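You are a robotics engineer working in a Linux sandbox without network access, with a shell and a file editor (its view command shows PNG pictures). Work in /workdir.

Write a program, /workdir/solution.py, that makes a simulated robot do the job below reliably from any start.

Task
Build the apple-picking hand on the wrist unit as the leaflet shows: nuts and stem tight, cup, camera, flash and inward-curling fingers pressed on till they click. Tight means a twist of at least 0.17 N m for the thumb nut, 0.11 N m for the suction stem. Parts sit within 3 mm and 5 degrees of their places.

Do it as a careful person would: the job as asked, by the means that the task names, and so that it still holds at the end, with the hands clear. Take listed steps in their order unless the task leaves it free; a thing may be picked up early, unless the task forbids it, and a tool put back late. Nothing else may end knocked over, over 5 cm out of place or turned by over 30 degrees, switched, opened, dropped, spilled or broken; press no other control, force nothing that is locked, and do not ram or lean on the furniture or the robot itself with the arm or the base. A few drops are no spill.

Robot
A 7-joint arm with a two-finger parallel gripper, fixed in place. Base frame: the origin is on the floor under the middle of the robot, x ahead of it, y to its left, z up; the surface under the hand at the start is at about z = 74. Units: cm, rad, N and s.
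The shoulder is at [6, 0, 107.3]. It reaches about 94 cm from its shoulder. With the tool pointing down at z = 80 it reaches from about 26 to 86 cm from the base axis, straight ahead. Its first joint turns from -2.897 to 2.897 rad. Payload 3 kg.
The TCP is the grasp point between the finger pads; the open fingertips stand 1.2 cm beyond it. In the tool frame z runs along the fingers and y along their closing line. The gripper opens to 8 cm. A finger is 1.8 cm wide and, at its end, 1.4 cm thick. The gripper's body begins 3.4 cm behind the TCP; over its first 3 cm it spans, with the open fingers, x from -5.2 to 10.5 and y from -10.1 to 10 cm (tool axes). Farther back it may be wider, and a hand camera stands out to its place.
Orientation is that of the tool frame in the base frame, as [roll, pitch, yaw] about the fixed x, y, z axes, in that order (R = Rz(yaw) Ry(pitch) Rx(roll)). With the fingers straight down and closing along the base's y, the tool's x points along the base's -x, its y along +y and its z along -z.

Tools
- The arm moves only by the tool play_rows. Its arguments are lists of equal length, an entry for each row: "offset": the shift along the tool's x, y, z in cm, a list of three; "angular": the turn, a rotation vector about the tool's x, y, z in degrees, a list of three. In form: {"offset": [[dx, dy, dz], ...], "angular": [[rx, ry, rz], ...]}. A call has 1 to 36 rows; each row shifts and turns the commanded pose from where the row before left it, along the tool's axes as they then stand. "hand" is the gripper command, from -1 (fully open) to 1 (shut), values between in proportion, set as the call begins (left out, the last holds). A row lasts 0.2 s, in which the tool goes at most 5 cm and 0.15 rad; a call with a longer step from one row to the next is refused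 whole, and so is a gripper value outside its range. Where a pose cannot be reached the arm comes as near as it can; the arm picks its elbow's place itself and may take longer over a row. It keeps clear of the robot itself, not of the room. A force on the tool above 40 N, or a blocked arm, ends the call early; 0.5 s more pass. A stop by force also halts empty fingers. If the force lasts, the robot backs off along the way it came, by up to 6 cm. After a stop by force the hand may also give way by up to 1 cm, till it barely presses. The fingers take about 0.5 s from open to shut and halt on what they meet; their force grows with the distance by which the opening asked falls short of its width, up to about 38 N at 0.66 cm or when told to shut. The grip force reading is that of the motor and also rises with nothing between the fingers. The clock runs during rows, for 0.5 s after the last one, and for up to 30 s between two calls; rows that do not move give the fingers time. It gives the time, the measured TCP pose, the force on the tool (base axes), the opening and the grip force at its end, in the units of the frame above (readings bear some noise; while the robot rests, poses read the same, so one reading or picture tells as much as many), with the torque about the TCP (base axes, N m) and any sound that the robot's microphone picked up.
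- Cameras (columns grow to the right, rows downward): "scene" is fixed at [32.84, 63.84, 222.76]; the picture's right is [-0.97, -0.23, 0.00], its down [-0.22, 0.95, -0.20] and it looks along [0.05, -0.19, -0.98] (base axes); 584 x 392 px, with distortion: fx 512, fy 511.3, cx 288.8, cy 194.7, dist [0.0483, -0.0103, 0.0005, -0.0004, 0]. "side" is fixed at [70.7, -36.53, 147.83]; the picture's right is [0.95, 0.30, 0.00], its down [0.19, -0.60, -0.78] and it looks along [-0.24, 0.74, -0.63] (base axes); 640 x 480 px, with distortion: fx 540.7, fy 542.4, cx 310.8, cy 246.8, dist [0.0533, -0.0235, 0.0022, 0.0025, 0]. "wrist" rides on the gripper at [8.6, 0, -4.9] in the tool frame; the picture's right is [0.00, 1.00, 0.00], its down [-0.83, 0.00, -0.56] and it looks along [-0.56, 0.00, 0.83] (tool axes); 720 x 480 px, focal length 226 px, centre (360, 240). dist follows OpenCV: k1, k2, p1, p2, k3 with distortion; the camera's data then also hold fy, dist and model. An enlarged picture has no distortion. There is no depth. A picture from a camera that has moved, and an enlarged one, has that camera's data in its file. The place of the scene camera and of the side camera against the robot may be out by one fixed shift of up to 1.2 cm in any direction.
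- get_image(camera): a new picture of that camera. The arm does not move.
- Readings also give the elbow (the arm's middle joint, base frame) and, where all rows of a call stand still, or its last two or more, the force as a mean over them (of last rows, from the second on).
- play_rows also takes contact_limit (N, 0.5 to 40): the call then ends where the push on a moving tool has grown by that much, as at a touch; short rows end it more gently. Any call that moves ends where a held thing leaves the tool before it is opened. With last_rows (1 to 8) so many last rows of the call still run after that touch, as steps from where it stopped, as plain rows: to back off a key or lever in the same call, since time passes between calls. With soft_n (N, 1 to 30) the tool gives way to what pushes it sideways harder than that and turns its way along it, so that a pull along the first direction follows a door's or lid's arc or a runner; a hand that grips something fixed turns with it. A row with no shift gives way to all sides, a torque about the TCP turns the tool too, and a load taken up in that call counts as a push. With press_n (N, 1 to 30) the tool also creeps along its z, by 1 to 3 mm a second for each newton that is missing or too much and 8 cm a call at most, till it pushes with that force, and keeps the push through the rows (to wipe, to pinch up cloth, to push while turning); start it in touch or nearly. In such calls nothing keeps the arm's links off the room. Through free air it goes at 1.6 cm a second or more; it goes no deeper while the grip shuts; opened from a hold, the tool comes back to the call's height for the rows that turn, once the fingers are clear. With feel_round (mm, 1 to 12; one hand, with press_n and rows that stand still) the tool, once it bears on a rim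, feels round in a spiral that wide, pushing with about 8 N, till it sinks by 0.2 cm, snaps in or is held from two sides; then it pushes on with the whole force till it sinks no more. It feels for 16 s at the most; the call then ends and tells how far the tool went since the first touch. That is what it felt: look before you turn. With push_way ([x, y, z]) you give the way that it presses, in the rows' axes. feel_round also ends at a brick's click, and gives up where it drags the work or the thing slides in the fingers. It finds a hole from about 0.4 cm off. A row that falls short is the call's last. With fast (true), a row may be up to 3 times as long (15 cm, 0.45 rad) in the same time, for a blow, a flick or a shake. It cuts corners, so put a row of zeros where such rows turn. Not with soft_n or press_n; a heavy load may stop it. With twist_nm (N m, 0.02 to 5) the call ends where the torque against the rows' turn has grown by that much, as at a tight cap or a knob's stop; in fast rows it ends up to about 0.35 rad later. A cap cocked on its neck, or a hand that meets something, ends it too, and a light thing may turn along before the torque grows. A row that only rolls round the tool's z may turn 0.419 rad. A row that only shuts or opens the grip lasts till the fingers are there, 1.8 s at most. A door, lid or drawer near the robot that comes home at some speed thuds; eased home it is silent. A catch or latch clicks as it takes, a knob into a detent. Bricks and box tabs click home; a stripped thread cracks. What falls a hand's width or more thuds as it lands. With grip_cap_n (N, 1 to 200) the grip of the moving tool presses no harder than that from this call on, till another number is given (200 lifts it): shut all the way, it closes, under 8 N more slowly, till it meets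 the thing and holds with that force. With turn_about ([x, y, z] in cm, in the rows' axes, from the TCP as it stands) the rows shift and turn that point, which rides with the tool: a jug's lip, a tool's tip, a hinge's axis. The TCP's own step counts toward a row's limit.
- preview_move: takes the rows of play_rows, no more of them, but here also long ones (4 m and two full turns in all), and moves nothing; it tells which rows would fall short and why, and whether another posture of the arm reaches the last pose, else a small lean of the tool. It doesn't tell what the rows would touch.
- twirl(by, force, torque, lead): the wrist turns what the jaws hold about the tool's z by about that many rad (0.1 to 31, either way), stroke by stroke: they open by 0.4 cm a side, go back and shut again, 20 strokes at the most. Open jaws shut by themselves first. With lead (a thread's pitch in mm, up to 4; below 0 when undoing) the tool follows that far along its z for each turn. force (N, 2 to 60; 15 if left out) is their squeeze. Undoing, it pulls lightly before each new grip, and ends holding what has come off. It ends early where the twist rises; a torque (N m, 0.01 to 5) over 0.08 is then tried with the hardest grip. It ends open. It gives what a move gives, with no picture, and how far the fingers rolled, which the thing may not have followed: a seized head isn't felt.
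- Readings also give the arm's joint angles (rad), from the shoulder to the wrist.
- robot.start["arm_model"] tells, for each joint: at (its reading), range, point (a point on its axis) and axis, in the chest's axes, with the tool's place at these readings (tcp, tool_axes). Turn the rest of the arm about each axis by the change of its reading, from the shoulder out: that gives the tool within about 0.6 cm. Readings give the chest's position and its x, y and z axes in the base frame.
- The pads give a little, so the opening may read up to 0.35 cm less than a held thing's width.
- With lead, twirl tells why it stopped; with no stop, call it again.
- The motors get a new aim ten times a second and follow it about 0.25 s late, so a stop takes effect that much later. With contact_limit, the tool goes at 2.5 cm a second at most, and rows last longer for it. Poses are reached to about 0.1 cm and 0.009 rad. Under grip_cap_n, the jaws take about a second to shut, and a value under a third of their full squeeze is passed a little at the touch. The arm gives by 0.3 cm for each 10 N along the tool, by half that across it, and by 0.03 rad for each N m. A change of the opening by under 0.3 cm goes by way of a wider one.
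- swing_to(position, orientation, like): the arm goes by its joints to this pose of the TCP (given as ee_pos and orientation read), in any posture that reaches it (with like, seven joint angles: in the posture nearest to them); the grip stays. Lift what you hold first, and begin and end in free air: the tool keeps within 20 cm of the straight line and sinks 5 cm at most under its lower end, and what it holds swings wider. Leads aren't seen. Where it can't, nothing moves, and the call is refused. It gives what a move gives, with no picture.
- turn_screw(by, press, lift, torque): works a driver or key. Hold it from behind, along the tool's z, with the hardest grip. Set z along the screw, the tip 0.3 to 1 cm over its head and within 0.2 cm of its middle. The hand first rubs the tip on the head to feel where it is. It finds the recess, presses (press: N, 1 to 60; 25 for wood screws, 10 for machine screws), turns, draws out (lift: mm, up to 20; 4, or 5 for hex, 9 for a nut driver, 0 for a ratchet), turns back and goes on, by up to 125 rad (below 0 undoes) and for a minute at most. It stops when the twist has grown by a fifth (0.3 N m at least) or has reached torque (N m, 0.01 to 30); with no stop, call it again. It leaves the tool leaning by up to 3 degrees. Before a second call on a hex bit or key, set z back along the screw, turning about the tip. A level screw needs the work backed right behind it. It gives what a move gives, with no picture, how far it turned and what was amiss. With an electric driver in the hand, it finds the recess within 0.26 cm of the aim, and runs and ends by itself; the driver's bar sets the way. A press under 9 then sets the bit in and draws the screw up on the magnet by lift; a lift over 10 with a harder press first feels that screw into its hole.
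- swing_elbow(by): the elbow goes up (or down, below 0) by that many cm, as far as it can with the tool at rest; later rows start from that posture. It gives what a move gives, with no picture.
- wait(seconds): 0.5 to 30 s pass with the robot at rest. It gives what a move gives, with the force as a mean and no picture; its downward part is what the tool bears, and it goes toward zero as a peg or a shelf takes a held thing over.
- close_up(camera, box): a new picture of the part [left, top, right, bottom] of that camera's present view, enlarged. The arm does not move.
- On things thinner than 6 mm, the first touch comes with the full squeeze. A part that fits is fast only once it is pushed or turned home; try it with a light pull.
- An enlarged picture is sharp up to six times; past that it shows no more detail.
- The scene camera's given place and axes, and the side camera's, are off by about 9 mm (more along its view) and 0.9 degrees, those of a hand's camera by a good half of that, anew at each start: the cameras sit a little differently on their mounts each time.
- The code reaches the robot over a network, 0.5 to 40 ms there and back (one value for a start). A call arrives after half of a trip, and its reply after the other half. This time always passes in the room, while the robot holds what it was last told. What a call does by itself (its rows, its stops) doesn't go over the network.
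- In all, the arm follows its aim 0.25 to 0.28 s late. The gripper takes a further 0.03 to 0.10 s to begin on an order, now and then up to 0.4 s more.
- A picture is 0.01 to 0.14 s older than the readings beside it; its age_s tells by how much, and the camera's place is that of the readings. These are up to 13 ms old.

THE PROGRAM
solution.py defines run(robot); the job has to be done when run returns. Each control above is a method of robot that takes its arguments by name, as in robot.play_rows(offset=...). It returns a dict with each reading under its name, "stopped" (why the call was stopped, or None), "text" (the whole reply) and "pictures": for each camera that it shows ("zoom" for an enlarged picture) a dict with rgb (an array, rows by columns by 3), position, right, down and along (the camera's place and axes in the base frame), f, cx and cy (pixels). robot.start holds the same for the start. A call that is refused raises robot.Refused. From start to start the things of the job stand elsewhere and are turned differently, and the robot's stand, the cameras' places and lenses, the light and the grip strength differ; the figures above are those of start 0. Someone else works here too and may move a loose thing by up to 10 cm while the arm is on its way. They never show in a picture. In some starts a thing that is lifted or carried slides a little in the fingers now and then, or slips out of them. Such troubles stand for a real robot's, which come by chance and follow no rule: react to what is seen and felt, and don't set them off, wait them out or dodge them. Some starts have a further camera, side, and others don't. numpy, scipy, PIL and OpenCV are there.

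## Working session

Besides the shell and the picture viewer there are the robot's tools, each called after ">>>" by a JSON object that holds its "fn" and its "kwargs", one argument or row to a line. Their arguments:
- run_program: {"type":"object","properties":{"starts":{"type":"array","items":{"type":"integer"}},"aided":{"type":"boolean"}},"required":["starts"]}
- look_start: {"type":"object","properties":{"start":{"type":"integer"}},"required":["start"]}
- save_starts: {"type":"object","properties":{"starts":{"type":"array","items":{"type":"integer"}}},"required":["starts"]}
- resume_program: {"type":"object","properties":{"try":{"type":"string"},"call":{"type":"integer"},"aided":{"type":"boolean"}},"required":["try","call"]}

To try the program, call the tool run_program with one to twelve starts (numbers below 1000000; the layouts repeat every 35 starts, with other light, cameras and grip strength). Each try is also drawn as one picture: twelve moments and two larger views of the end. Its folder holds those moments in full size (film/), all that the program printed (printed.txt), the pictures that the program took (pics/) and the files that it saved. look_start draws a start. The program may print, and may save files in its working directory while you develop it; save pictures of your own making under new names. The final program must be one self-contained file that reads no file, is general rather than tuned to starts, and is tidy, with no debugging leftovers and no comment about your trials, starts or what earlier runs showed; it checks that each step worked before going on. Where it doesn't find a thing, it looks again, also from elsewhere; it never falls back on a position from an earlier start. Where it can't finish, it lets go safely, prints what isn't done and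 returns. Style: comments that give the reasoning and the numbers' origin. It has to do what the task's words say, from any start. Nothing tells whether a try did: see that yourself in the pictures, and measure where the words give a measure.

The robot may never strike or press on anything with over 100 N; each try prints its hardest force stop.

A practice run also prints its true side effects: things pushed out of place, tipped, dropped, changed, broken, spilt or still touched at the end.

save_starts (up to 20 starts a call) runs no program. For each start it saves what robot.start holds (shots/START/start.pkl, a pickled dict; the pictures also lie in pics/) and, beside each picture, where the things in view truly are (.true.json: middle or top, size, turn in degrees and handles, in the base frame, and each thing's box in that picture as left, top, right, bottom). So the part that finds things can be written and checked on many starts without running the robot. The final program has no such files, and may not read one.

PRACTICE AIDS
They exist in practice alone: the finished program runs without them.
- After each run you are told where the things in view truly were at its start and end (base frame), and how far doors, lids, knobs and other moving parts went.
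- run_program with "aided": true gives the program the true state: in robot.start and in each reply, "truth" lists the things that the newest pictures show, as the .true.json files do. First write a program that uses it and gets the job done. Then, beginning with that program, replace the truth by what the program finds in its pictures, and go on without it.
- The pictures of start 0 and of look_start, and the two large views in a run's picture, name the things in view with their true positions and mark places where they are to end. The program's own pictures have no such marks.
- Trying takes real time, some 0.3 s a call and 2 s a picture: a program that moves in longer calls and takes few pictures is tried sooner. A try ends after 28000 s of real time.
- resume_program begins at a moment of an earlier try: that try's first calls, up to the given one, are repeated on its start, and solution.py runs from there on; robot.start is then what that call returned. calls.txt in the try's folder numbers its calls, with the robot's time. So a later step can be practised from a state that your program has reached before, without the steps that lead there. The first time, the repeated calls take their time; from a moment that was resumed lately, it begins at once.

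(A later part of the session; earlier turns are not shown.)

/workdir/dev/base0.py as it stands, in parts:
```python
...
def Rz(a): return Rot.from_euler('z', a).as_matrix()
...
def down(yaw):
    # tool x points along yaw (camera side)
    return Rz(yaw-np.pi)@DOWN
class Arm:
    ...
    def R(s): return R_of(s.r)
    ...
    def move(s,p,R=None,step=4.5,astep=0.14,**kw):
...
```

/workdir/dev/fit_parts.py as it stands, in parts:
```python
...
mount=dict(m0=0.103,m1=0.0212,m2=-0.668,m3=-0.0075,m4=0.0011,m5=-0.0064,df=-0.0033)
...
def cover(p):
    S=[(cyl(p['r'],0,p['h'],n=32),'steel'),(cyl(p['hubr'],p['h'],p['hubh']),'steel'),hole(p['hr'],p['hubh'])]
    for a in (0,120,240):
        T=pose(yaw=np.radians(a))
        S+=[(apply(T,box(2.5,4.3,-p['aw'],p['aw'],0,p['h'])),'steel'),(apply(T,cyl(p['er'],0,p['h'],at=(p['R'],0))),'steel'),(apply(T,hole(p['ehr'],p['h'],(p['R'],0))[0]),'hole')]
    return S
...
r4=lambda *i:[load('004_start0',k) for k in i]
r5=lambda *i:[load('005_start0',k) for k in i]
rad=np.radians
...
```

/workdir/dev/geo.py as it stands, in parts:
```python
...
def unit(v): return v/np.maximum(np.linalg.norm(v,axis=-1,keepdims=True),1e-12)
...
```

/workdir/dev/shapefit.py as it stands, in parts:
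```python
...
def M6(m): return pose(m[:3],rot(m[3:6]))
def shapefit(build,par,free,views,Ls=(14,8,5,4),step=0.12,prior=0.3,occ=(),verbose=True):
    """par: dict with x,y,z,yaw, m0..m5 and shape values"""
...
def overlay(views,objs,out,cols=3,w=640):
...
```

View /workdir/pics/m2.png

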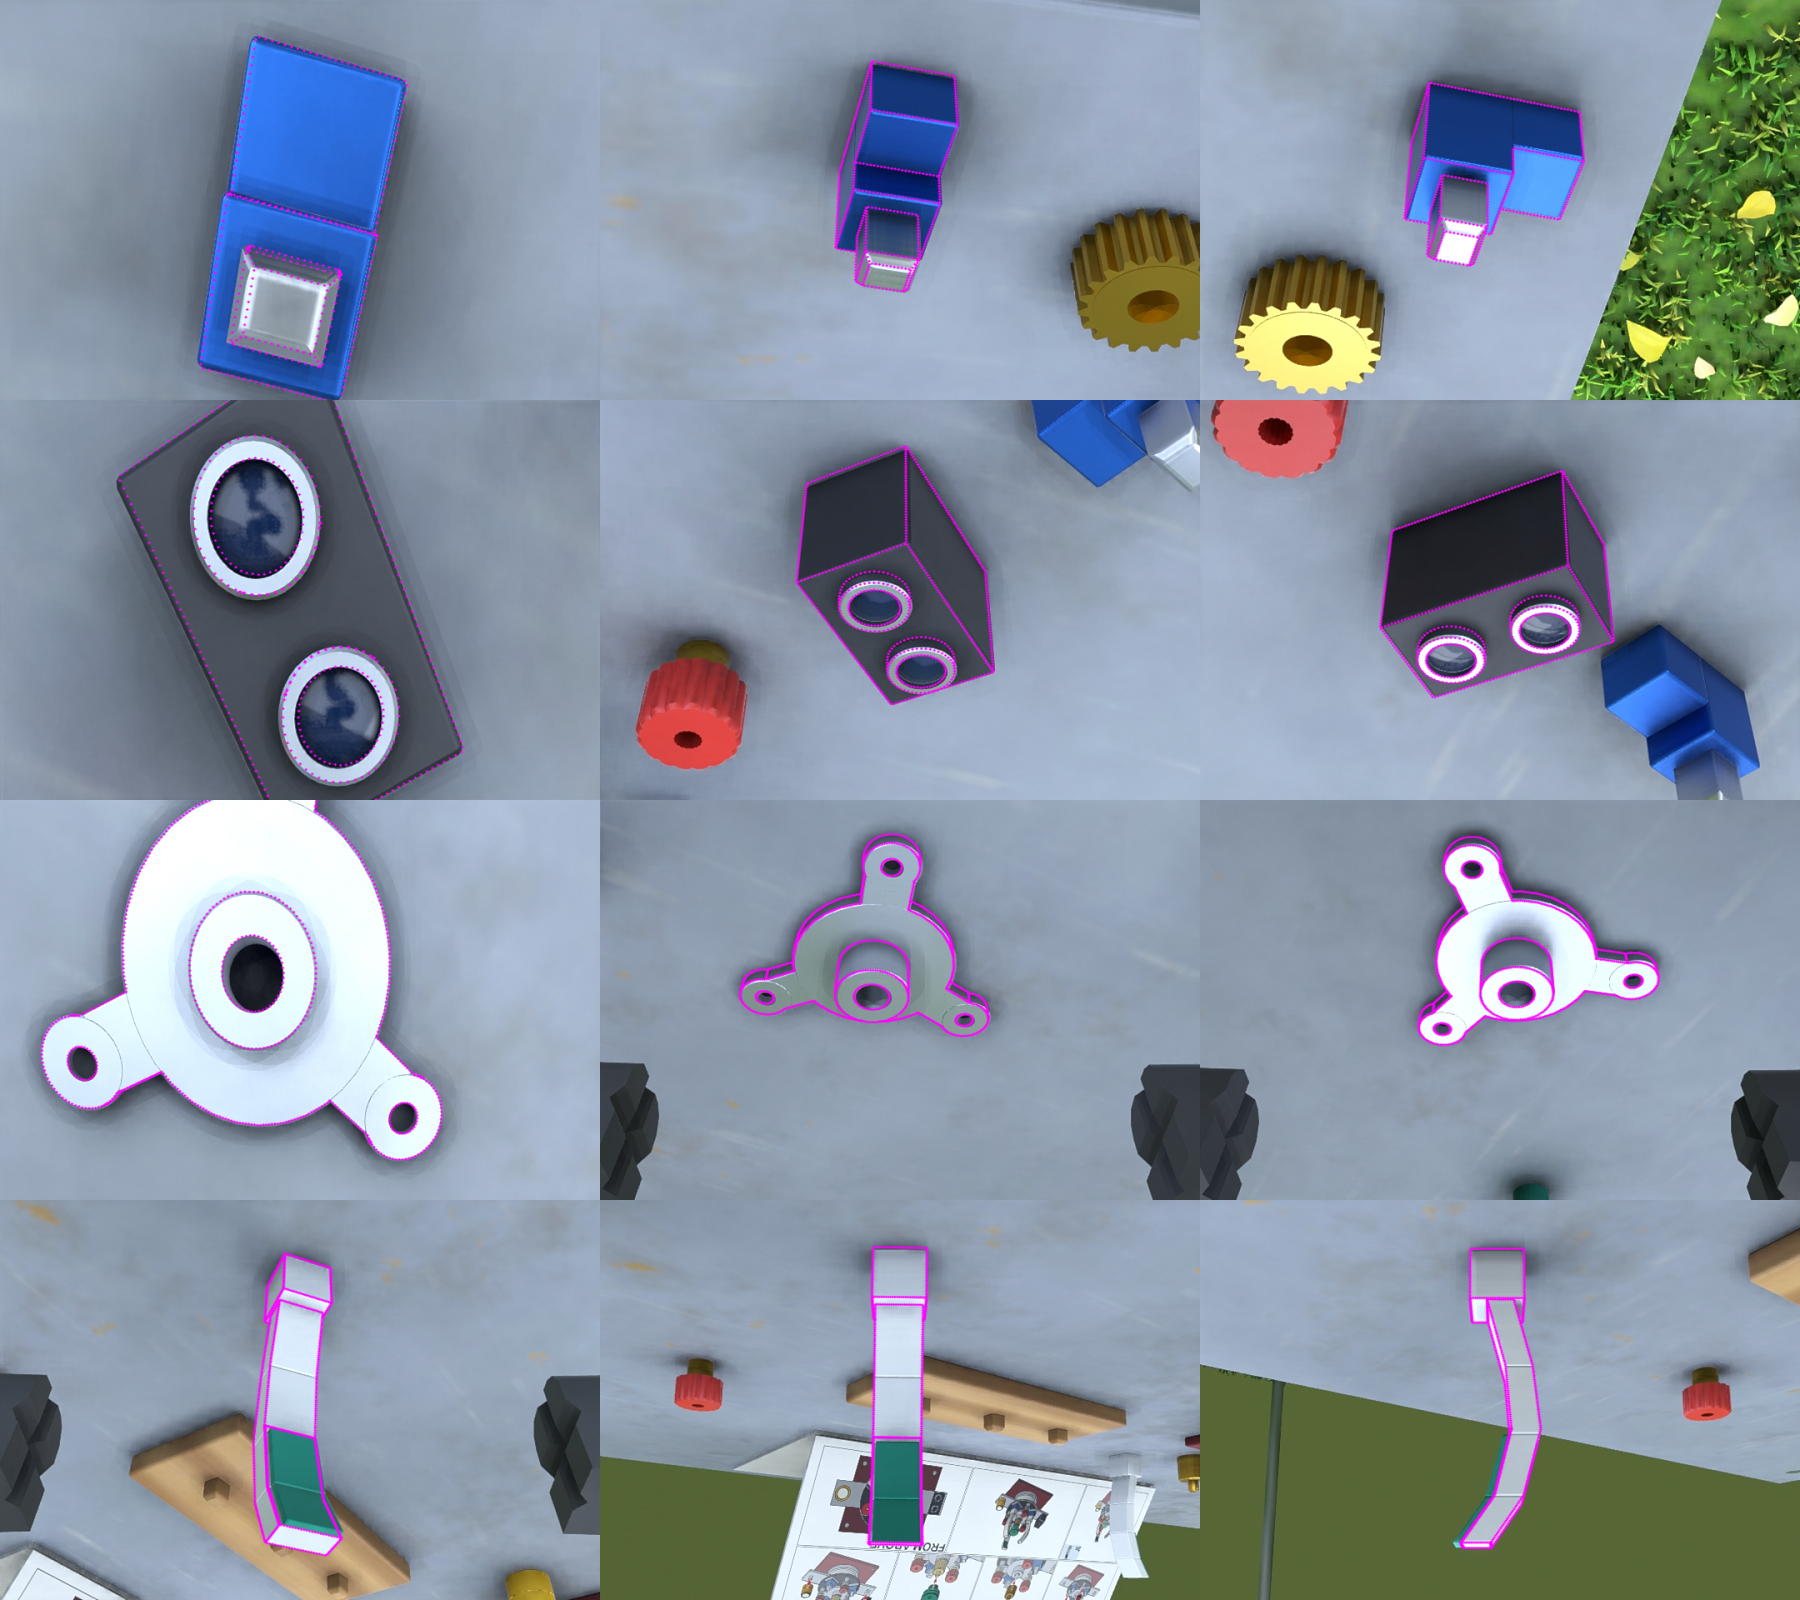

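View /workdir/pics/m1.png

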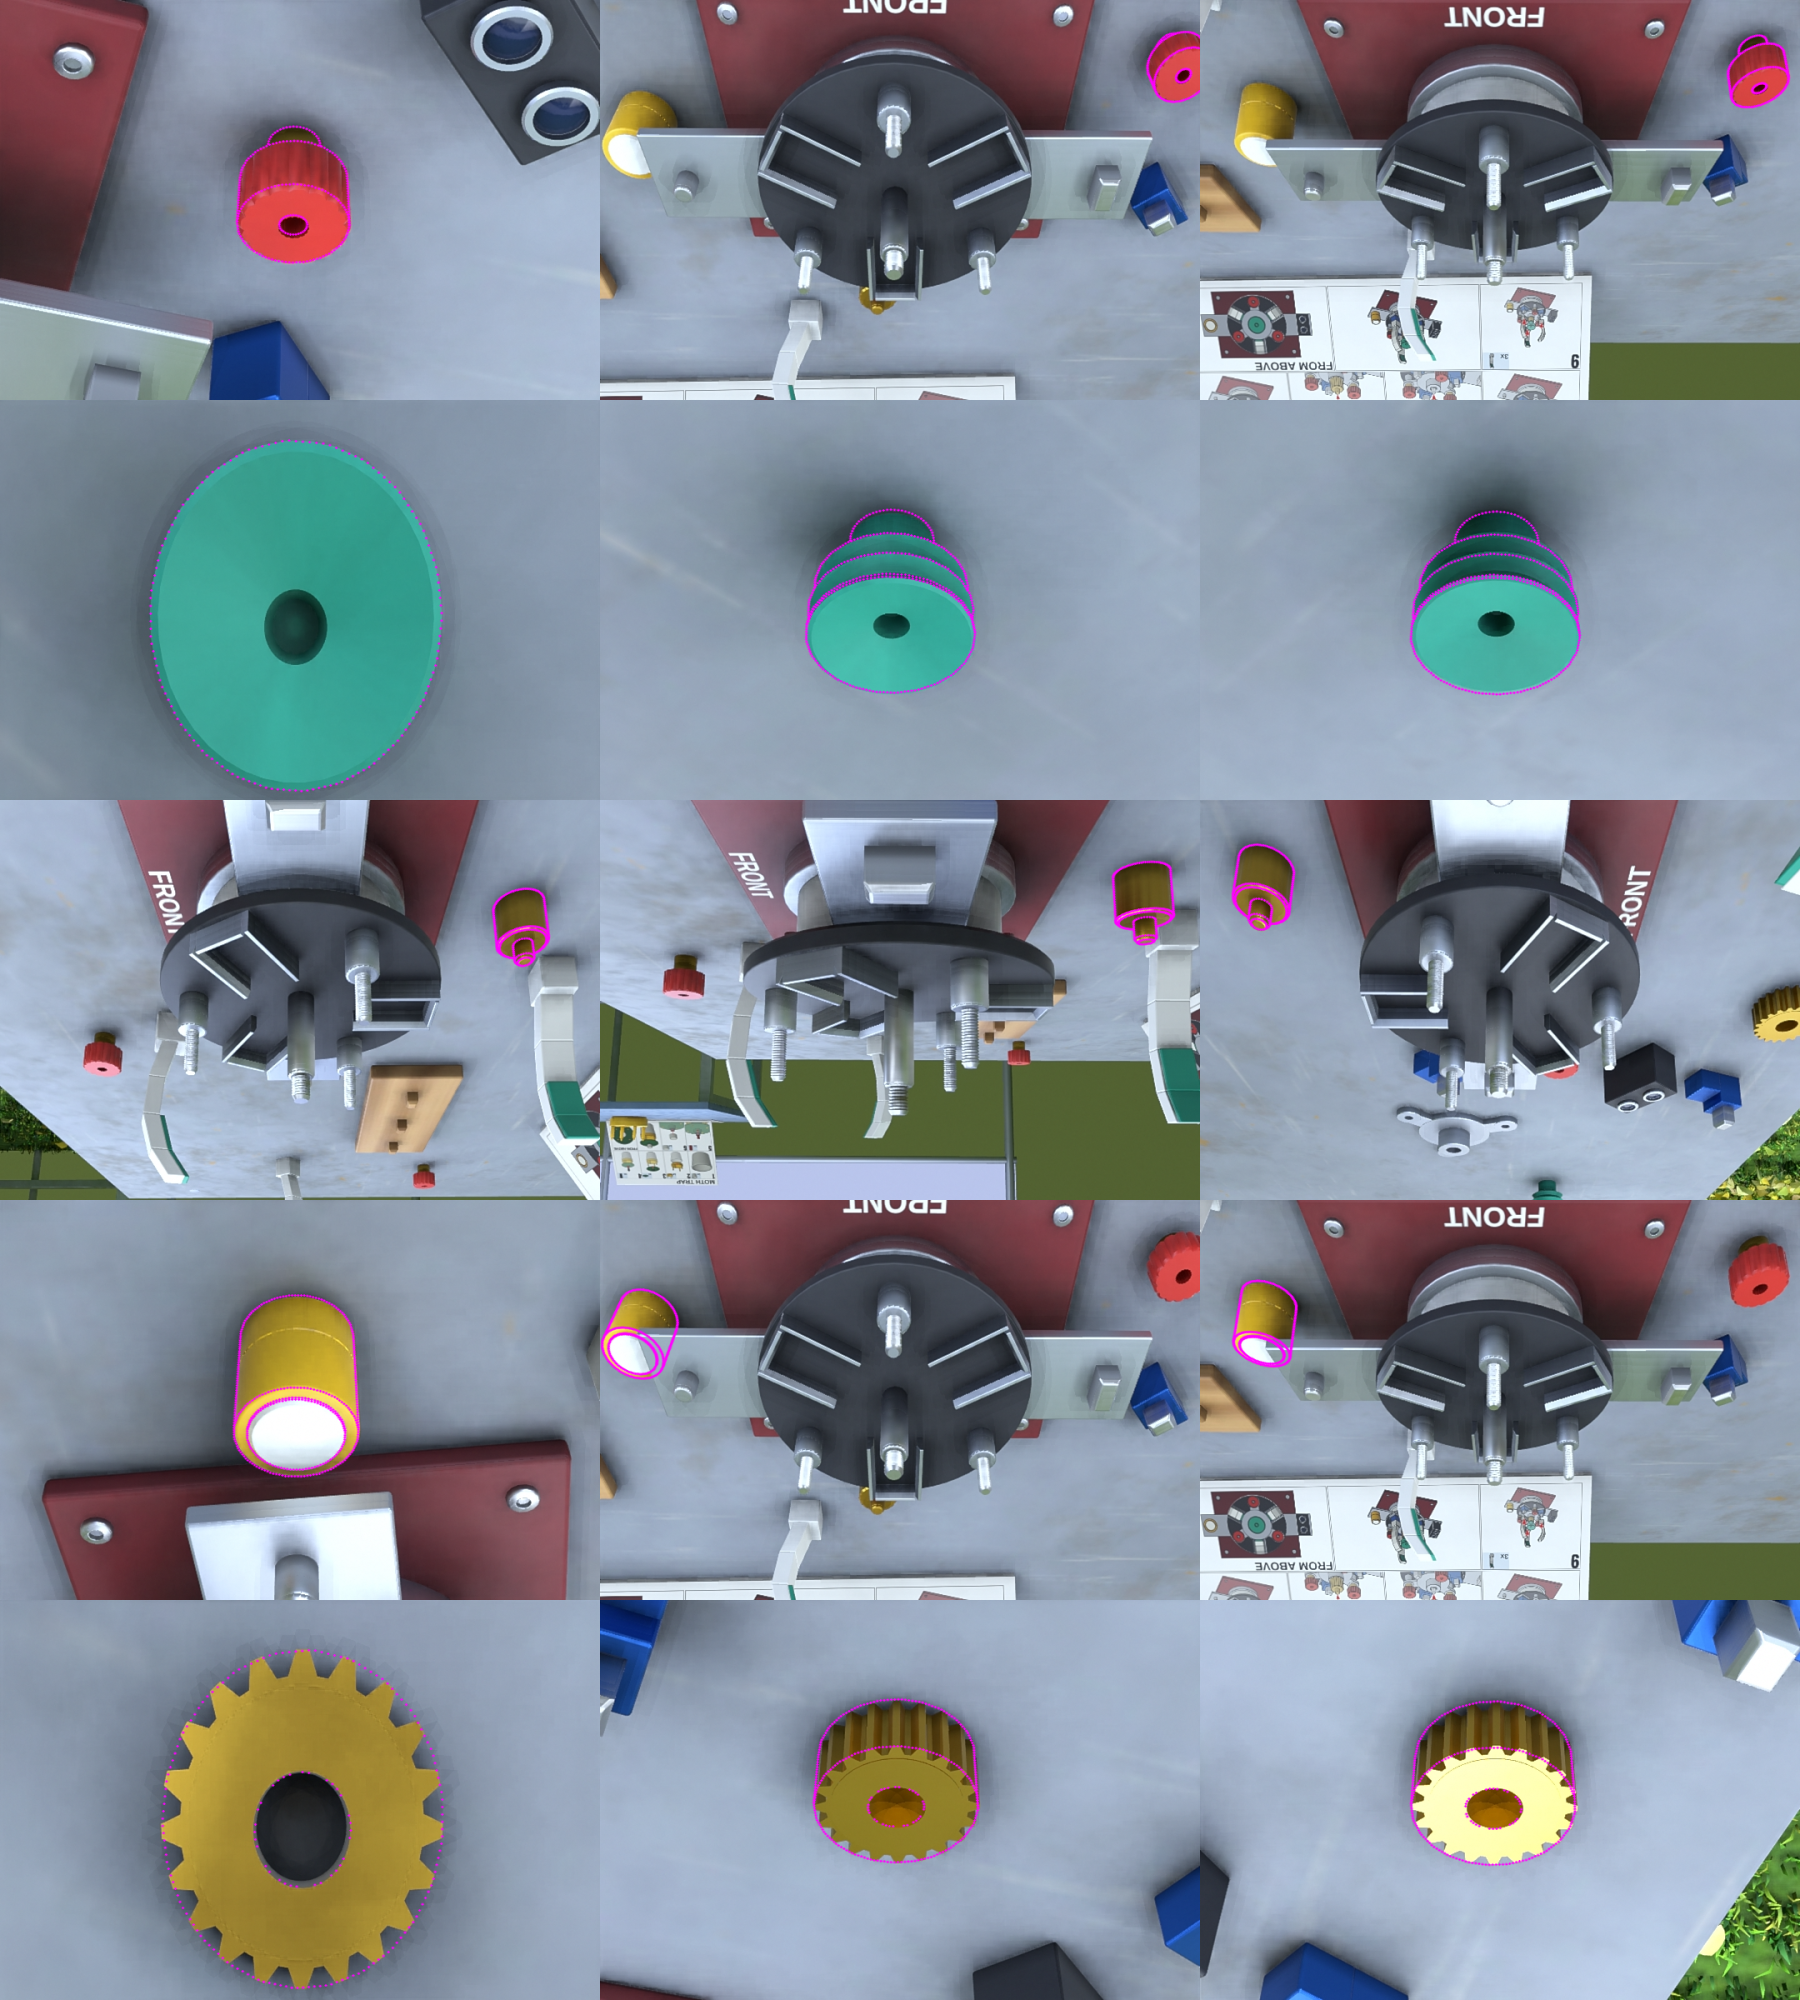

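```bash
cd /workdir; cat > dev/fit_parts2.py <<'EOF'
from fit_parts import *
p=dict(x=72.927,y=13.231,z=73.95,yaw=1.397,bl=.99,bw=.99,bh=1.97,w=.9,pw=.8,pt=.27,z1=4.4,z2=6.8,z3=9.2,z4=10.8,i0=-.4,o0=.6,i1=.27,o1=1.27,i2=.5,o2=1.5,i3=-.1,o3=.9,i4=-1.2,o4=-.2); free=[k for k in p if k!='z']; p.update(mount)
V=r4(86,89,91)+r5(24,27)
p,M,T=shapefit(finger,p,free,V,Ls=(5,4,4),step=.08,prior=1)
def cover2(p):
    return [(np.where(v==0,[0,0,1],0)*p['z0']+v,c) for v,c in cover(p)]
q=dict(x=27.976,y=66.864,z=73.95,yaw=0.068,r=3.17,h=0.575,hubr=1.38,hubh=2.2,hr=0.667,aw=0.893,er=1.01,R=4.81,ehr=0.365,z0=0.15); free=[k for k in q if k!='z']; q.update(mount)
V2=r4(57,59,62)+r5(20)
q,M2,T2=shapefit(cover2,q,free,V2,Ls=(6,5,4),step=.08,prior=1)
im=np.hstack([cv2.resize(V2[k].rgb[20:320,140:500,::-1],None,fx=2.2,fy=2.2,interpolation=cv2.INTER_CUBIC) for k in (1,2)]); cv2.imwrite('pics/m3.png',im)
# peg board and leaflet corners
def tri(obs):
    A=np.zeros((3,3));b=np.zeros(3)
    for v,u in obs:
        d=unit(v.T[:3,:3]@np.r_[(np.array(u)-v.c)/v.f,1]); Q=np.eye(3)-np.outer(d,d); A+=Q;b+=Q@v.eye
    return np.linalg.solve(A,b)
m=M6(np.array([mount[f'm{k}'] for k in range(6)]))
def board(p): return [(box(-p['l'],p['l'],-p['w'],p['w'],0,p['h']),'wood')]+[(box(x-p['pl'],x+p['pl'],-p['pw'],p['pw'],p['h'],p['ph']),'wood') for x in (-p['d'],0,p['d'])]
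q=dict(x=69.86,y=31.24,z=73.95,yaw=rad(-45),l=9,w=3.5,h=1.2,pl=.4,pw=.4,ph=2.2,d=5.5); free=[k for k in q if k!='z']; q.update(mount)
V3=r4(91)+r5(8,24)
q,M3,T3=shapefit(board,q,free,V3,Ls=(20,12,8,5),step=.15,prior=1)
overlay(V3,[(M3,T3),(M,T)],'pics/m2.png',w=640)
EOF
python3 dev/fit_parts2.py
```

```text
inl 0.68 rms 0.64 n 3050 x=72.929(0.002) y=13.231(0.006) yaw=1.399(0.002) bl=0.986(0.006) bw=0.989(0.006) bh=1.960(0.008) w=0.892(0.002) pw=0.854(0.005) pt=0.277(0.007) z1=4.578(0.090) z2=7.033(0.013) z3=9.231(0.029) z4=10.833(0.005) i0=-0.367(0.013) o0=0.601(0.024) i1=0.316(0.019) o1=1.293(0.022) i2=0.496(0.011) o2=1.504(0.013) i3=-0.107(0.017) o3=0.896(0.018) i4=-1.204(0.010) o4=-0.204(0.008)
inl 0.61 rms 0.72 n 3479 x=27.978(0.003) y=66.861(0.002) yaw=0.069(0.001) r=3.158(0.003) h=0.576(0.005) hubr=1.371(0.004) hubh=2.202(0.009) hr=0.665(0.006) aw=0.894(0.004) er=1.008(0.004) R=4.811(0.005) ehr=0.364(0.005) z0=-0.0312(0.0123)
inl 0.60 rms 0.75 n 1971 x=69.829(0.010) y=31.411(0.014) yaw=-0.783(0.001) l=8.965(0.017) w=3.472(0.008) h=1.122(0.008) pl=0.501(0.022) pw=0.402(0.014) ph=2.013(0.016) d=6.021(0.025)
```

View /workdir/pics/m2.png

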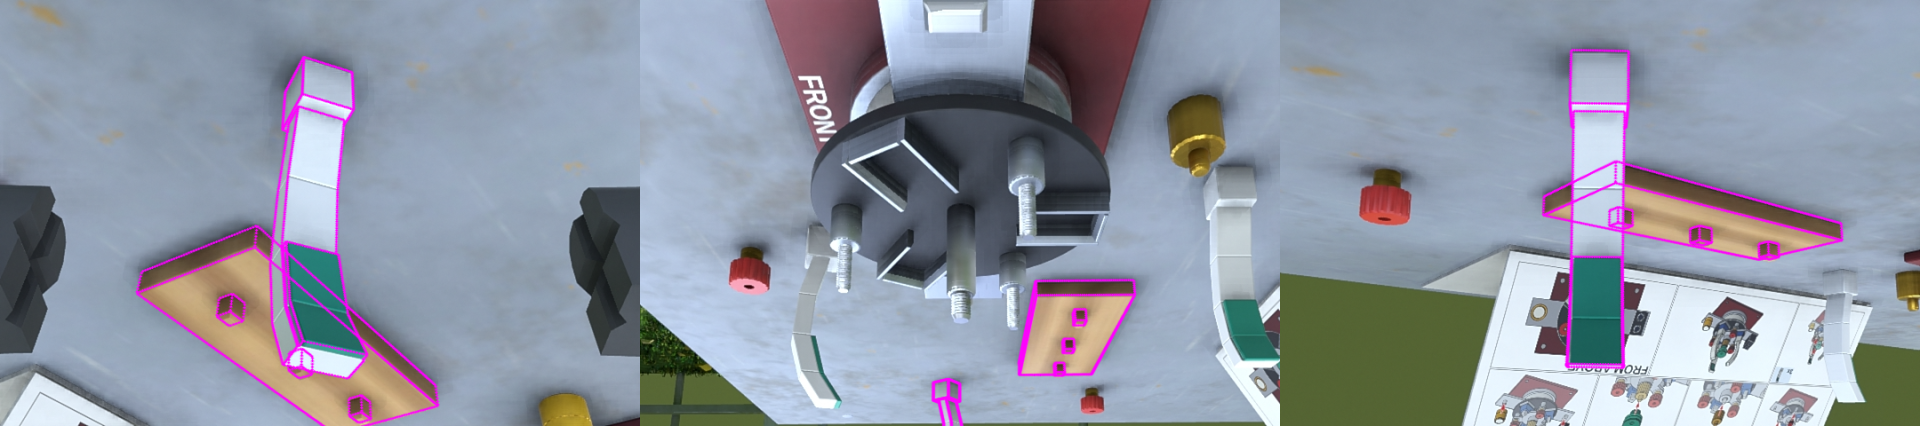

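```bash
cd /workdir; cat dev/base0.py > solution.py; cat >> solution.py <<'EOF'
def run(robot):
    a=Arm(robot)
    def show(tag,p,R):
        print(tag,'err',np.round(a.p-p,2),np.round(Rot.from_matrix(a.R@R.T).as_rotvec()*1000,0),'F',a.r['contact_force'],a.r['wrist_torque'],'t',a.r['time_s'])
    def rows(off,ang,**k): a.r=robot.play_rows(offset=off,angular=ang,**k)
    t0=time.time()
    for p,yaw in (([44,44,95],4.0),([60,10,92],2.5),([30,50,90],5.0)):
        p=np.array(p,float);R=down(yaw)
        a.move(p,R)
        for i in range(2): rows([[0,0,0]],[[0,0,0]]); show('zero',p,R)
        for i in range(4):
            o,g=a.rows(p,R); rows(o,g); show('corr',p,R)
        for d in (0.03,0.03,0.03,-0.03,-0.03,-0.03,0.1,-0.1):
            rows([(R.T@[d,0,0]).tolist()],[[0,0,0]]); show('step %.2f'%d,p,R)
        for i in range(3):
            rows([[0,0,0.25]]*4,[[0,0,0]]*4,contact_limit=5); show('down',p-[0,0,i+1],R)
        rows([[0,0,-3]],[[0,0,0]]); show('up',p,R)
        a.r=robot.wait(seconds=1); show('wait',p,R)
    print(time.time()-t0)
    r=robot.preview_move(offset=[[-60,0,0]],angular=[[0,0,0]]); print(r)
    r=robot.swing_elbow(by=5); print(r['text'])
EOF
```

```text
(no output)
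```

>>> {"fn": "run_program", "kwargs": {
  "starts": [0]
}}

```text
start 0: the program ran to its end; ended at 61 s after 62 calls; force stops 0; side effects: none; picture: runs/006_start0/film.png
truly, at the start (base frame, cm): drive gear middle [26.1, 38.5, 74.8], turned 39.0 degrees; knuckle block middle [28.6, 31.1, 75.9], turned 41.0 degrees; knuckle block middle [37.2, 57.7, 75.9], turned -95.0 degrees; knuckle block middle [20.4, 46.1, 75.9], turned -158.0 degrees; three-armed cover middle [27.4, 67.7, 75.1], turned -146.0 degrees; thumb nut middle [32.8, 50.7, 75.2], turned -135.0 degrees; thumb nut middle [85.8, 22.4, 75.2], turned -144.0 degrees; thumb nut middle [44.7, 25.0, 75.2], turned 26.0 degrees; suction stem middle [53.0, 51.3, 75.6], turned -21.0 degrees; suction cup middle [11.0, 70.5, 75.4], turned -45.0 degrees; fruit camera middle [26.6, 48.6, 75.6], turned 4.0 degrees; flash head middle [53.2, 35.5, 75.6], turned 58.0 degrees; curved finger middle [46.9, 30.1, 79.4], turned -153.0 degrees; curved finger middle [73.0, 13.1, 79.4], turned 80.0 degrees; curved finger middle [58.9, 50.1, 79.4], turned -46.0 degrees
truly, at the end (base frame, cm): drive gear middle [26.1, 38.5, 74.8], turned 39.0 degrees; knuckle block middle [28.6, 31.1, 75.9], turned 41.0 degrees; knuckle block middle [37.2, 57.7, 75.9], turned -95.0 degrees; knuckle block middle [20.4, 46.1, 75.9], turned -158.0 degrees; three-armed cover middle [27.4, 67.7, 75.1], turned -146.0 degrees; thumb nut middle [32.8, 50.7, 75.2], turned -135.0 degrees; thumb nut middle [85.8, 22.4, 75.2], turned -144.0 degrees; thumb nut middle [44.7, 25.0, 75.2], turned 26.0 degrees; suction stem middle [53.0, 51.3, 75.6], turned -21.0 degrees; suction cup middle [11.0, 70.5, 75.4], turned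 -45.0 degrees; fruit camera middle [26.6, 48.6, 75.6], turned 4.0 degrees; flash head middle [53.2, 35.5, 75.6], turned 58.0 degrees; curved finger middle [46.9, 30.1, 79.4], turned -153.0 degrees; curved finger middle [73.0, 13.1, 79.4], turned 80.0 degrees; curved finger middle [58.9, 50.1, 79.4], turned -46.0 degrees
q [0.969, 0.264, 0.152, 2.204, -0.065, 0.679, -0.696]
zero err [ 0.05 -0.17  0.22] [1. 1. 0.] F [-0.1, 0.0, -0.7] [0.02, -0.03, -0.01] t 44.2
zero err [ 0.05 -0.17  0.23] [1. 1. 0.] F [-0.1, 0.0, -0.7] [0.04, -0.05, -0.03] t 45.0
corr err [0.   0.02 0.02] [1. 1. 0.] F [0.6, 0.2, -0.2] [-0.01, 0.01, -0.03] t 45.8
corr err [-0.13  0.   -0.06] [1. 1. 0.] F [0.3, 0.0, 0.1] [0.0, 0.01, -0.04] t 46.5
corr err [0.11 0.06 0.04] [1. 1. 0.] F [0.8, 0.7, -0.1] [0.0, 0.0, -0.01] t 47.3
corr err [-0.02  0.    0.01] [1. 1. 0.] F [0.0, 1.0, -0.3] [0.0, 0.03, -0.01] t 48.0
step 0.03 err [ 0.11  0.   -0.08] [1. 1. 0.] F [-0.3, -0.7, -0.3] [0.01, -0.01, -0.01] t 48.8
step 0.03 err [ 0.1   0.   -0.06] [1. 1. 0.] F [-0.2, 0.3, 1.0] [-0.01, 0.02, -0.02] t 49.6
step 0.03 err [ 0.1   0.   -0.06] [1. 1. 0.] F [-0.2, -0.4, 0.0] [0.0, -0.02, -0.05] t 50.3
step -0.03 err [ 0.1   0.   -0.06] [1. 1. 0.] F [-0.1, 0.1, -0.1] [0.0, 0.02, 0.0] t 51.1
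step -0.03 err [-0.02  0.01 -0.05] [1. 1. 0.] F [0.2, 0.5, 0.3] [-0.01, 0.04, -0.02] t 51.9
step -0.03 err [-0.02  0.   -0.06] [1. 1. 0.] F [0.3, 0.1, -0.7] [0.02, 0.02, 0.0] t 52.6
step 0.10 err [-0.02  0.   -0.05] [1. 1. 0.] F [-0.5, 0.4, 0.1] [0.0, 0.01, 0.01] t 53.4
step -0.10 err [-0.02  0.   -0.05] [1. 1. 0.] F [0.3, -0.2, -0.3] [-0.02, -0.01, 0.03] t 54.2
down err [ 0.01  0.03 -0.13] [ 1.  1. -1.] F [-0.1, -0.3, 0.2] [0.01, 0.0, 0.01] t 55.5
down err [ 0.   0.  -0.1] [1. 1. 0.] F [0.0, -0.2, -0.7] [0.01, 0.0, 0.02] t 56.9
down err [-0.01  0.03 -0.12] [1. 1. 0.] F [-0.3, -0.1, 0.0] [0.0, 0.02, 0.0] t 58.3
up err [ 0.03 -0.15  0.11] [ 1. -3. -1.] F [1.4, -0.4, -0.4] [0.05, 0.04, -0.01] t 59.0
wait err [-0.05 -0.12  0.05] [-1. -4. -1.] F [-0.7, 0.2, 0.3] [-0.01, -0.01, 0.03] t 60.6
58.47977137565613
{'stopped': None, 'text': 'would fall short: row 1 (row 1: the arm is stretched; short by 29.6 cm and 0.0 rad; no clear posture reaches the last pose from here)', 'would fall short': 'row 1 (row 1: the arm is stretched; short by 29.6 cm and 0.0 rad; no clear posture reaches the last pose from here)', 'pictures': {}}
time_s: 61.5
ee_pos: [29.95, 49.88, 90.05]
orientation: [-3.138, -0.002, -1.284]
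contact_force: [-0.5, -0.1, -0.9]
wrist_torque: [-0.01, -0.02, -0.05]
grip_width: 8.0
finger_force: 0.1
joint angles: [0.963, 0.265, 0.161, 2.206, -0.075, 0.672, -0.681]
elbow: [13.88, 13.99, 135.82]
out of reach, approached as far as the arm can: row 1
chest position: [0.01, 0.01, 107.3]
chest axes: [[1.0, 0.0, 0.0], [0.0, 1.0, 0.0], [0.0, 0.0, 1.0]]
```

```bash
cd /workdir; head -42 runs/006*/printed.txt
```

```text
move [44. 44. 95.] err [-0.05 -0.05 -0.07] [0.0014 0.0062 0.0042] F [0.1, 1.2, 0.6] w 8.0 None t 2.1 q [0.862, 0.246, -0.005, 2.079, 0.01, 0.82, -0.01]
zero err [-0.1  -0.05 -0.11] [ 2.  6. -2.] F [-0.1, 0.3, -0.2] [0.0, -0.02, 0.01] t 2.9
zero err [-0.1  -0.05 -0.11] [ 2.  6. -2.] F [0.1, -0.4, 0.6] [-0.03, -0.02, 0.03] t 3.6
corr err [ 0.   -0.02  0.02] [-5. -6. -1.] F [0.7, 0.7, -0.8] [0.0, 0.03, 0.03] t 4.4
corr err [ 0.   -0.03  0.03] [ 6. -4. -2.] F [-0.7, -0.2, 0.9] [-0.01, 0.0, -0.03] t 5.2
corr err [-0.02  0.08 -0.01] [2. 6. 7.] F [0.0, 0.4, 0.3] [-0.01, -0.02, 0.03] t 6.0
corr err [ 0.07  0.01 -0.01] [-6.  3. -2.] F [-0.5, 0.4, 0.1] [-0.03, -0.02, 0.03] t 6.7
step 0.03 err [ 0.07  0.   -0.01] [-6.  3. -2.] F [-0.1, 0.3, 0.8] [-0.01, 0.0, 0.01] t 7.5
step 0.03 err [ 0.19  0.01 -0.01] [-6.  3. -2.] F [0.2, 0.0, -0.5] [-0.01, 0.03, -0.01] t 8.2
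step 0.03 err [0.19 0.01 0.  ] [-6.  3. -2.] F [0.1, -0.3, -0.1] [-0.04, 0.01, 0.0] t 9.0
step -0.03 err [0.19 0.01 0.  ] [-6.  3. -2.] F [0.5, 0.5, 0.3] [0.01, 0.0, 0.01] t 9.8
step -0.03 err [0.19 0.01 0.  ] [-6.  3. -2.] F [-0.8, -0.5, 0.4] [-0.05, 0.02, -0.03] t 10.6
step -0.03 err [0.19 0.01 0.  ] [-6.  3. -2.] F [0.4, 0.8, 0.4] [-0.02, 0.01, 0.0] t 11.3
step 0.10 err [ 0.27  0.05 -0.01] [-6.  3. -2.] F [-0.6, -0.7, -0.3] [0.03, 0.03, 0.0] t 12.1
step -0.10 err [0.16 0.03 0.01] [-5.  2. -2.] F [0.1, 0.6, -0.8] [0.01, -0.01, -0.01] t 12.8
down err [0.18 0.04 0.08] [-6.  3. -2.] F [-0.2, 0.7, 0.4] [0.01, -0.02, 0.02] t 14.2
down err [0.17 0.04 0.07] [-6.  3. -2.] F [0.7, -0.2, 0.4] [0.02, -0.01, 0.0] t 15.6
down err [0.16 0.03 0.07] [-6.  3. -2.] F [-0.1, 0.4, 0.3] [0.02, 0.02, 0.0] t 17.0
up err [ 0.1  -0.04  0.02] [-6.  3. -1.] F [-0.5, 0.2, 0.8] [-0.02, 0.0, -0.01] t 17.9
wait err [0.1  0.   0.05] [-6.  3. -2.] F [-0.3, 0.1, 0.4] [-0.02, -0.01, 0.01] t 19.4
move [60. 10. 92.] err [-0.13 -0.07  0.07] [ 0.0047  0.0003 -0.001 ] F [0.4, 0.7, 0.3] w 8.0 None t 22.2 q [0.583, 0.229, -0.403, 2.218, 0.145, 0.717, 0.721]
zero err [-0.15 -0.02  0.08] [ 1. -1.  4.] F [0.3, -0.7, -0.7] [0.01, 0.0, 0.01] t 22.9
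zero err [-0.14 -0.02  0.08] [ 3. -2.  4.] F [1.0, 0.1, -1.0] [-0.01, 0.0, 0.02] t 23.7
corr err [ 0.11  0.08 -0.01] [-6. -2. -4.] F [0.1, -0.6, 0.8] [-0.02, -0.03, 0.05] t 24.5
corr err [-0.01  0.02  0.07] [ 4. -1. -6.] F [0.6, -0.6, 0.2] [0.04, -0.01, -0.02] t 25.3
corr err [ 0.01 -0.07 -0.02] [ 4. -1.  5.] F [-0.4, -0.7, -0.4] [0.02, 0.0, -0.01] t 26.0
corr err [-0.01  0.04 -0.01] [-7. -3.  4.] F [-0.6, 0.3, -0.1] [-0.02, 0.02, -0.02] t 26.8
step 0.03 err [ 0.12 -0.04 -0.12] [-6. -2.  3.] F [-0.4, -0.3, 0.4] [0.01, 0.01, 0.01] t 27.5
step 0.03 err [ 0.11 -0.03 -0.11] [-6. -2.  5.] F [0.4, 0.8, 0.5] [-0.01, 0.03, 0.0] t 28.3
step 0.03 err [ 0.11 -0.03 -0.11] [-6. -2.  5.] F [0.2, -0.3, -0.3] [-0.02, 0.0, 0.0] t 29.1
step -0.03 err [ 0.1   0.07 -0.13] [-6. -2.  5.] F [0.0, -0.3, -0.4] [0.01, -0.01, 0.0] t 29.8
step -0.03 err [-0.02  0.02 -0.12] [-6. -2.  5.] F [-0.1, -0.3, -0.1] [-0.01, 0.01, 0.04] t 30.6
step -0.03 err [-0.01  0.02 -0.11] [-6. -2.  5.] F [0.0, 0.4, -0.4] [-0.06, -0.01, -0.01] t 31.4
step 0.10 err [ 0.13  0.08 -0.1 ] [-6. -2.  5.] F [-1.2, 0.7, -0.3] [-0.01, 0.0, 0.0] t 32.1
step -0.10 err [ 0.03  0.05 -0.12] [-6. -2.  5.] F [-0.9, 0.8, -0.1] [-0.02, 0.01, -0.01] t 32.9
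down err [ 0.02  0.04 -0.14] [-6. -2.  5.] F [-0.3, -0.4, -0.6] [-0.04, -0.03, 0.0] t 34.2
down err [-0.01  0.07 -0.1 ] [-6. -2.  5.] F [0.4, 0.7, 0.4] [-0.02, 0.04, 0.03] t 35.6
down err [ 0.03  0.07 -0.1 ] [-6. -2.  3.] F [-0.3, 0.1, -0.8] [0.02, 0.01, 0.03] t 37.0
up err [ 0.06  0.07 -0.17] [-7. -1.  3.] F [0.6, -0.4, -0.9] [-0.06, -0.03, -0.04] t 37.7
wait err [ 0.07  0.1  -0.19] [-6.  1.  1.] F [-0.1, 0.3, 0.0] [-0.02, -0.01, -0.01] t 39.3
move [30. 50. 90.] err [ 0.08 -0.12  0.2 ] [-0.002  -0.0002  0.0042] F [0.2, -0.6, 0.0] w 8.0 None t 43.5 q [0.969, 0.264, 0.152, 2.204, -0.065, 0.679, -0.696]
zero err [ 0.05 -0.17  0.22] [1. 1. 0.] F [-0.1, 0.0, -0.7] [0.02, -0.03, -0.01] t 44.2
```

```bash
cd /workdir; cat dev/base0.py > dev/exp1.py; cat >> dev/exp1.py <<'EOF'
SKIP=('text','pictures','joint angles','elbow','chest position','chest axes','orientation','joints allow a turn about the tool\'s z of')
class X(Arm):
    def __init__(s,robot):
        super().__init__(robot); s.cp,s.cR=s.p,s.R
    def say(s,tag):
        print(tag,{k:v for k,v in s.r.items() if k not in SKIP and v is not None})
    def rel(s,p,R):
        return (np.arctan2(R[1,0],R[0,0])-np.pi-np.arctan2(p[1],p[0]-6)+2.35)%(2*np.pi)-2.35
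    def go(s,p,R=None,step=4.5,**kw):
        R=s.cR if R is None else R; p=np.array(p,float)
        off,ang=s.rows(p,R,step,0.14,s.cp,s.cR)
        for i in range(0,len(off),36): s.r=s.robot.play_rows(offset=off[i:i+36],angular=ang[i:i+36],**kw)
        s.cp,s.cR=(s.p,s.R) if s.r['stopped'] else (p,R)
    def travel(s,p,yaw,z=99,**kw):
        p=np.array(p,float); R=down(yaw)
        s.go([*s.cp[:2],z])
        th=np.arctan2(p[1],p[0]-6)-np.arctan2(s.cp[1],s.cp[0]-6)
        turn=s.rel(p,R)-s.rel(s.cp,s.cR)
        n=int(abs(turn)/0.4)+1
        s.r=s.robot.play_rows(offset=[[0,0,0]]*n,angular=[[0,0,-np.degrees(turn)/n]]*n,**kw); s.cR=Rz(turn)@s.cR
        s.go([*p[:2],z],R); s.go(p,R)
    def nudge(s,p,R):
        for i in range(5):
            e=(np.array(p)-s.p)*[1,1,0]
            if np.linalg.norm(e)<0.04: break
            s.go(s.cp+e*0.8)
        print('  nudged',i,np.round(e,2),np.round(Rot.from_matrix(s.R@R.T).as_rotvec()*1000))
    def still(s,n=3,**kw):
        s.r=s.robot.play_rows(offset=[[0,0,0]]*n,angular=[[0,0,0]]*n,**kw)
        if s.r['stopped'] or 'press_n' in kw: s.cp=s.p
    def pick(s,xy,z,yaw,w):
        s.travel([*xy,74+z+4],yaw,hand=1-(w+1.6)/4); s.nudge([*xy,0],down(yaw))
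        s.go(s.cp-[0,0,s.p[2]-74-z],step=1,contact_limit=8); s.say('down')
        s.still(4,hand=1); s.say('shut'); s.gz=s.p[2]-74; s.w=w
        s.robot.close_up(camera='wrist',box=[270,260,450,380])
    def put(s,xy,ztop,zseat,yaw,push=None):
        s.travel([*xy,74+ztop+s.gz+0.6],yaw); s.nudge([*xy,0],down(yaw))
        s.robot.close_up(camera='wrist',box=[270,240,450,360])
        s.go(s.cp-[0,0,s.p[2]-(74+zseat+s.gz)],step=0.25,contact_limit=4); s.say('in: bottom at %.2f'%(s.p[2]-s.gz-74))
        for f in push or ():
            s.still(6,press_n=f); s.say('press %d: bottom at %.2f'%(f,s.p[2]-s.gz-74))
            if 'click' in s.r['text']: break
    def free(s):
        s.cp=s.p; s.still(3,hand=1-(s.w+0.8)/4); s.go(s.cp+[0,0,5]); s.say('free')
def run(robot):
    a=X(robot); rad=np.radians
    U=np.array([44.555,44.56]); uy=-0.783; B=np.array([.135,-.125])
    at=lambda r,d:U+r*np.array([np.cos(uy+rad(d)),np.sin(uy+rad(d))])
    a.pick(B+[25.951,38.7],1.9,rad(270),3.7); a.put(U,10.8,6.3,uy-rad(90)); a.free()
    a.pick(np.array([28.555,31.163])+0.8*np.array([np.cos(.722),np.sin(.722)]),2.45,.722+np.pi,2); a.put(at(4.6,90),6.8,5.6,uy+rad(270)); a.free()
    a.pick(B+[27.977,66.862],2.0,.069+rad(240),2.8); a.put(U,10.8,7.2,uy+rad(270)); a.free()
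    a.pick(B+[32.674,50.84],2.3,rad(180),2.45); a.put(at(4.8,270),9.45,8,uy+rad(270))
    for i in range(4):
        a.r=robot.twirl(by=31,force=15,torque=0.22,lead=1.0); a.say('twirl'); print(a.r['orientation'],a.r['joint angles'])
        robot.close_up(camera='wrist',box=[270,240,450,360])
        if 'no stop' not in a.r['text'] and i>0: break
    a.cp,a.cR=a.p,a.R; a.go(a.cp+[0,0,5])
EOF
cp dev/exp1.py solution.py
```

```text
(no output)
```

>>> {"fn": "run_program", "kwargs": {
  "starts": [0]
}}

```text
start 0: the program ran to its end; ended at 226 s after 93 calls; force stops 0; side effects: none; picture: runs/007_start0/film.png
truly, at the start (base frame, cm): drive gear middle [26.1, 38.5, 74.8], turned 39.0 degrees; knuckle block middle [28.6, 31.1, 75.9], turned 41.0 degrees; knuckle block middle [37.2, 57.7, 75.9], turned -95.0 degrees; knuckle block middle [20.4, 46.1, 75.9], turned -158.0 degrees; three-armed cover middle [27.4, 67.7, 75.1], turned -146.0 degrees; thumb nut middle [32.8, 50.7, 75.2], turned -135.0 degrees; thumb nut middle [85.8, 22.4, 75.2], turned -144.0 degrees; thumb nut middle [44.7, 25.0, 75.2], turned 26.0 degrees; suction stem middle [53.0, 51.3, 75.6], turned -21.0 degrees; suction cup middle [11.0, 70.5, 75.4], turned -45.0 degrees; fruit camera middle [26.6, 48.6, 75.6], turned 4.0 degrees; flash head middle [53.2, 35.5, 75.6], turned 58.0 degrees; curved finger middle [46.9, 30.1, 79.4], turned -153.0 degrees; curved finger middle [73.0, 13.1, 79.4], turned 80.0 degrees; curved finger middle [58.9, 50.1, 79.4], turned -46.0 degrees
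truly, at the end (base frame, cm): drive gear middle [44.5, 44.5, 80.6], turned -7.0 degrees; knuckle block middle [47.2, 47.2, 81.7], turned 45.0 degrees; knuckle block middle [37.2, 57.7, 75.9], turned -95.0 degrees; knuckle block middle [20.4, 46.1, 75.9], turned -158.0 degrees; three-armed cover middle [44.2, 45.8, 82.5], turned -165.0 degrees; thumb nut middle [41.2, 41.2, 83.3], turned 130.0 degrees; thumb nut middle [85.8, 22.4, 75.2], turned -144.0 degrees; thumb nut middle [44.7, 25.0, 75.2], turned 26.0 degrees; suction stem middle [53.0, 51.3, 75.6], turned -21.0 degrees; suction cup middle [11.0, 70.5, 75.4], turned -45.0 degrees; fruit camera middle [26.6, 48.6, 75.6], turned 4.0 degrees; flash head middle [53.2, 35.5, 75.6], turned 58.0 degrees; curved finger middle [46.9, 30.1, 79.4], turned -153.0 degrees; curved finger middle [73.0, 13.1, 79.4], turned 80.0 degrees; curved finger middle [58.9, 50.1, 79.4], turned -46.0 degrees; peg board middle [70.0, 31.1, 75.1], turned -45.0 degrees
 {'time_s': 60.3, 'ee_pos': [28.07, 66.75, 76.09], 'contact_force': [0.4, 0.2, 0.1], 'mean force': [0.09, -0.14, 0.21], 'wrist_torque': [0.02, 0.03, 0.01], 'grip_width': 2.7, 'finger_force': 37.9}
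  nudged 3 [ 0.03  0.01 -0.  ] [-0.  3.  3.]
in: bottom at 7.43 {'stopped': "stopped in row 18: the force on the tool changed by as much as was asked; the commanded pose now lies on the row's line, as far along as the tool got", 'time_s': 72.7, 'ee_pos': [44.53, 44.49, 83.52], 'contact_force': [-0.2, -0.1, 1.4], 'wrist_torque': [0.07, 0.06, 0.03], 'grip_width': 2.7, 'finger_force': 38.2, 'stopped in row 18': "the force on the tool changed by as much as was asked; the commanded pose now lies on the row's line, as far along as the tool got"}
free {'time_s': 74.8, 'ee_pos': [44.75, 44.41, 88.6], 'contact_force': [0.0, -0.2, -0.3], 'wrist_torque': [-0.01, 0.02, 0.01], 'grip_width': 3.6, 'finger_force': 0.2}
  nudged 4 [ 0.02 -0.05 -0.  ] [ 1. -0. -4.]
down {'time_s': 85.8, 'ee_pos': [32.77, 50.69, 76.21], 'contact_force': [-0.1, -0.4, 0.6], 'wrist_torque': [0.02, -0.04, 0.01], 'grip_width': 4.08, 'finger_force': 0.1}
shut {'time_s': 87.4, 'ee_pos': [32.77, 50.7, 76.21], 'contact_force': [-0.4, 0.5, 0.4], 'mean force': [-0.11, -0.03, 0.02], 'wrist_torque': [-0.01, 0.03, 0.01], 'grip_width': 2.4, 'finger_force': 37.6}
  nudged 4 [-0.02 -0.06 -0.  ] [-4.  3.  3.]
in: bottom at 8.65 {'stopped': "stopped in row 8: the force on the tool changed by as much as was asked; the commanded pose now lies on the row's line, as far along as the tool got", 'time_s': 98.8, 'ee_pos': [41.11, 41.1, 84.86], 'contact_force': [-0.2, -0.2, 0.8], 'wrist_torque': [0.04, 0.0, 0.0], 'grip_width': 2.4, 'finger_force': 38.2, 'stopped in row 8': "the force on the tool changed by as much as was asked; the commanded pose now lies on the row's line, as far along as the tool got"}
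twirl {'time_s': 162.3, 'ee_pos': [41.17, 41.16, 84.52], 'contact_force': [0.2, 0.2, 0.0], 'mean force': [-0.13, -0.35, 0.08], 'wrist_torque': [0.01, 0.02, -0.02], 'grip_width': 3.8, 'finger_force': 0.0, 'fingers rolled': 17.977, 'strokes': 7}
[3.14, 0.004, 1.646] [1.463, 0.428, -0.574, 2.238, 0.417, 0.581, 2.072]
twirl {'time_s': 225.0, 'ee_pos': [41.15, 41.14, 84.29], 'contact_force': [0.9, 0.1, 0.5], 'mean force': [-0.11, 0.07, -0.09], 'wrist_torque': [0.0, -0.04, -0.02], 'grip_width': 3.78, 'finger_force': 0.0, 'fingers rolled': 15.708, 'strokes': 6}
[-3.129, 0.009, 1.634] [1.468, 0.44, -0.581, 2.225, 0.431, 0.6, 2.072]
```

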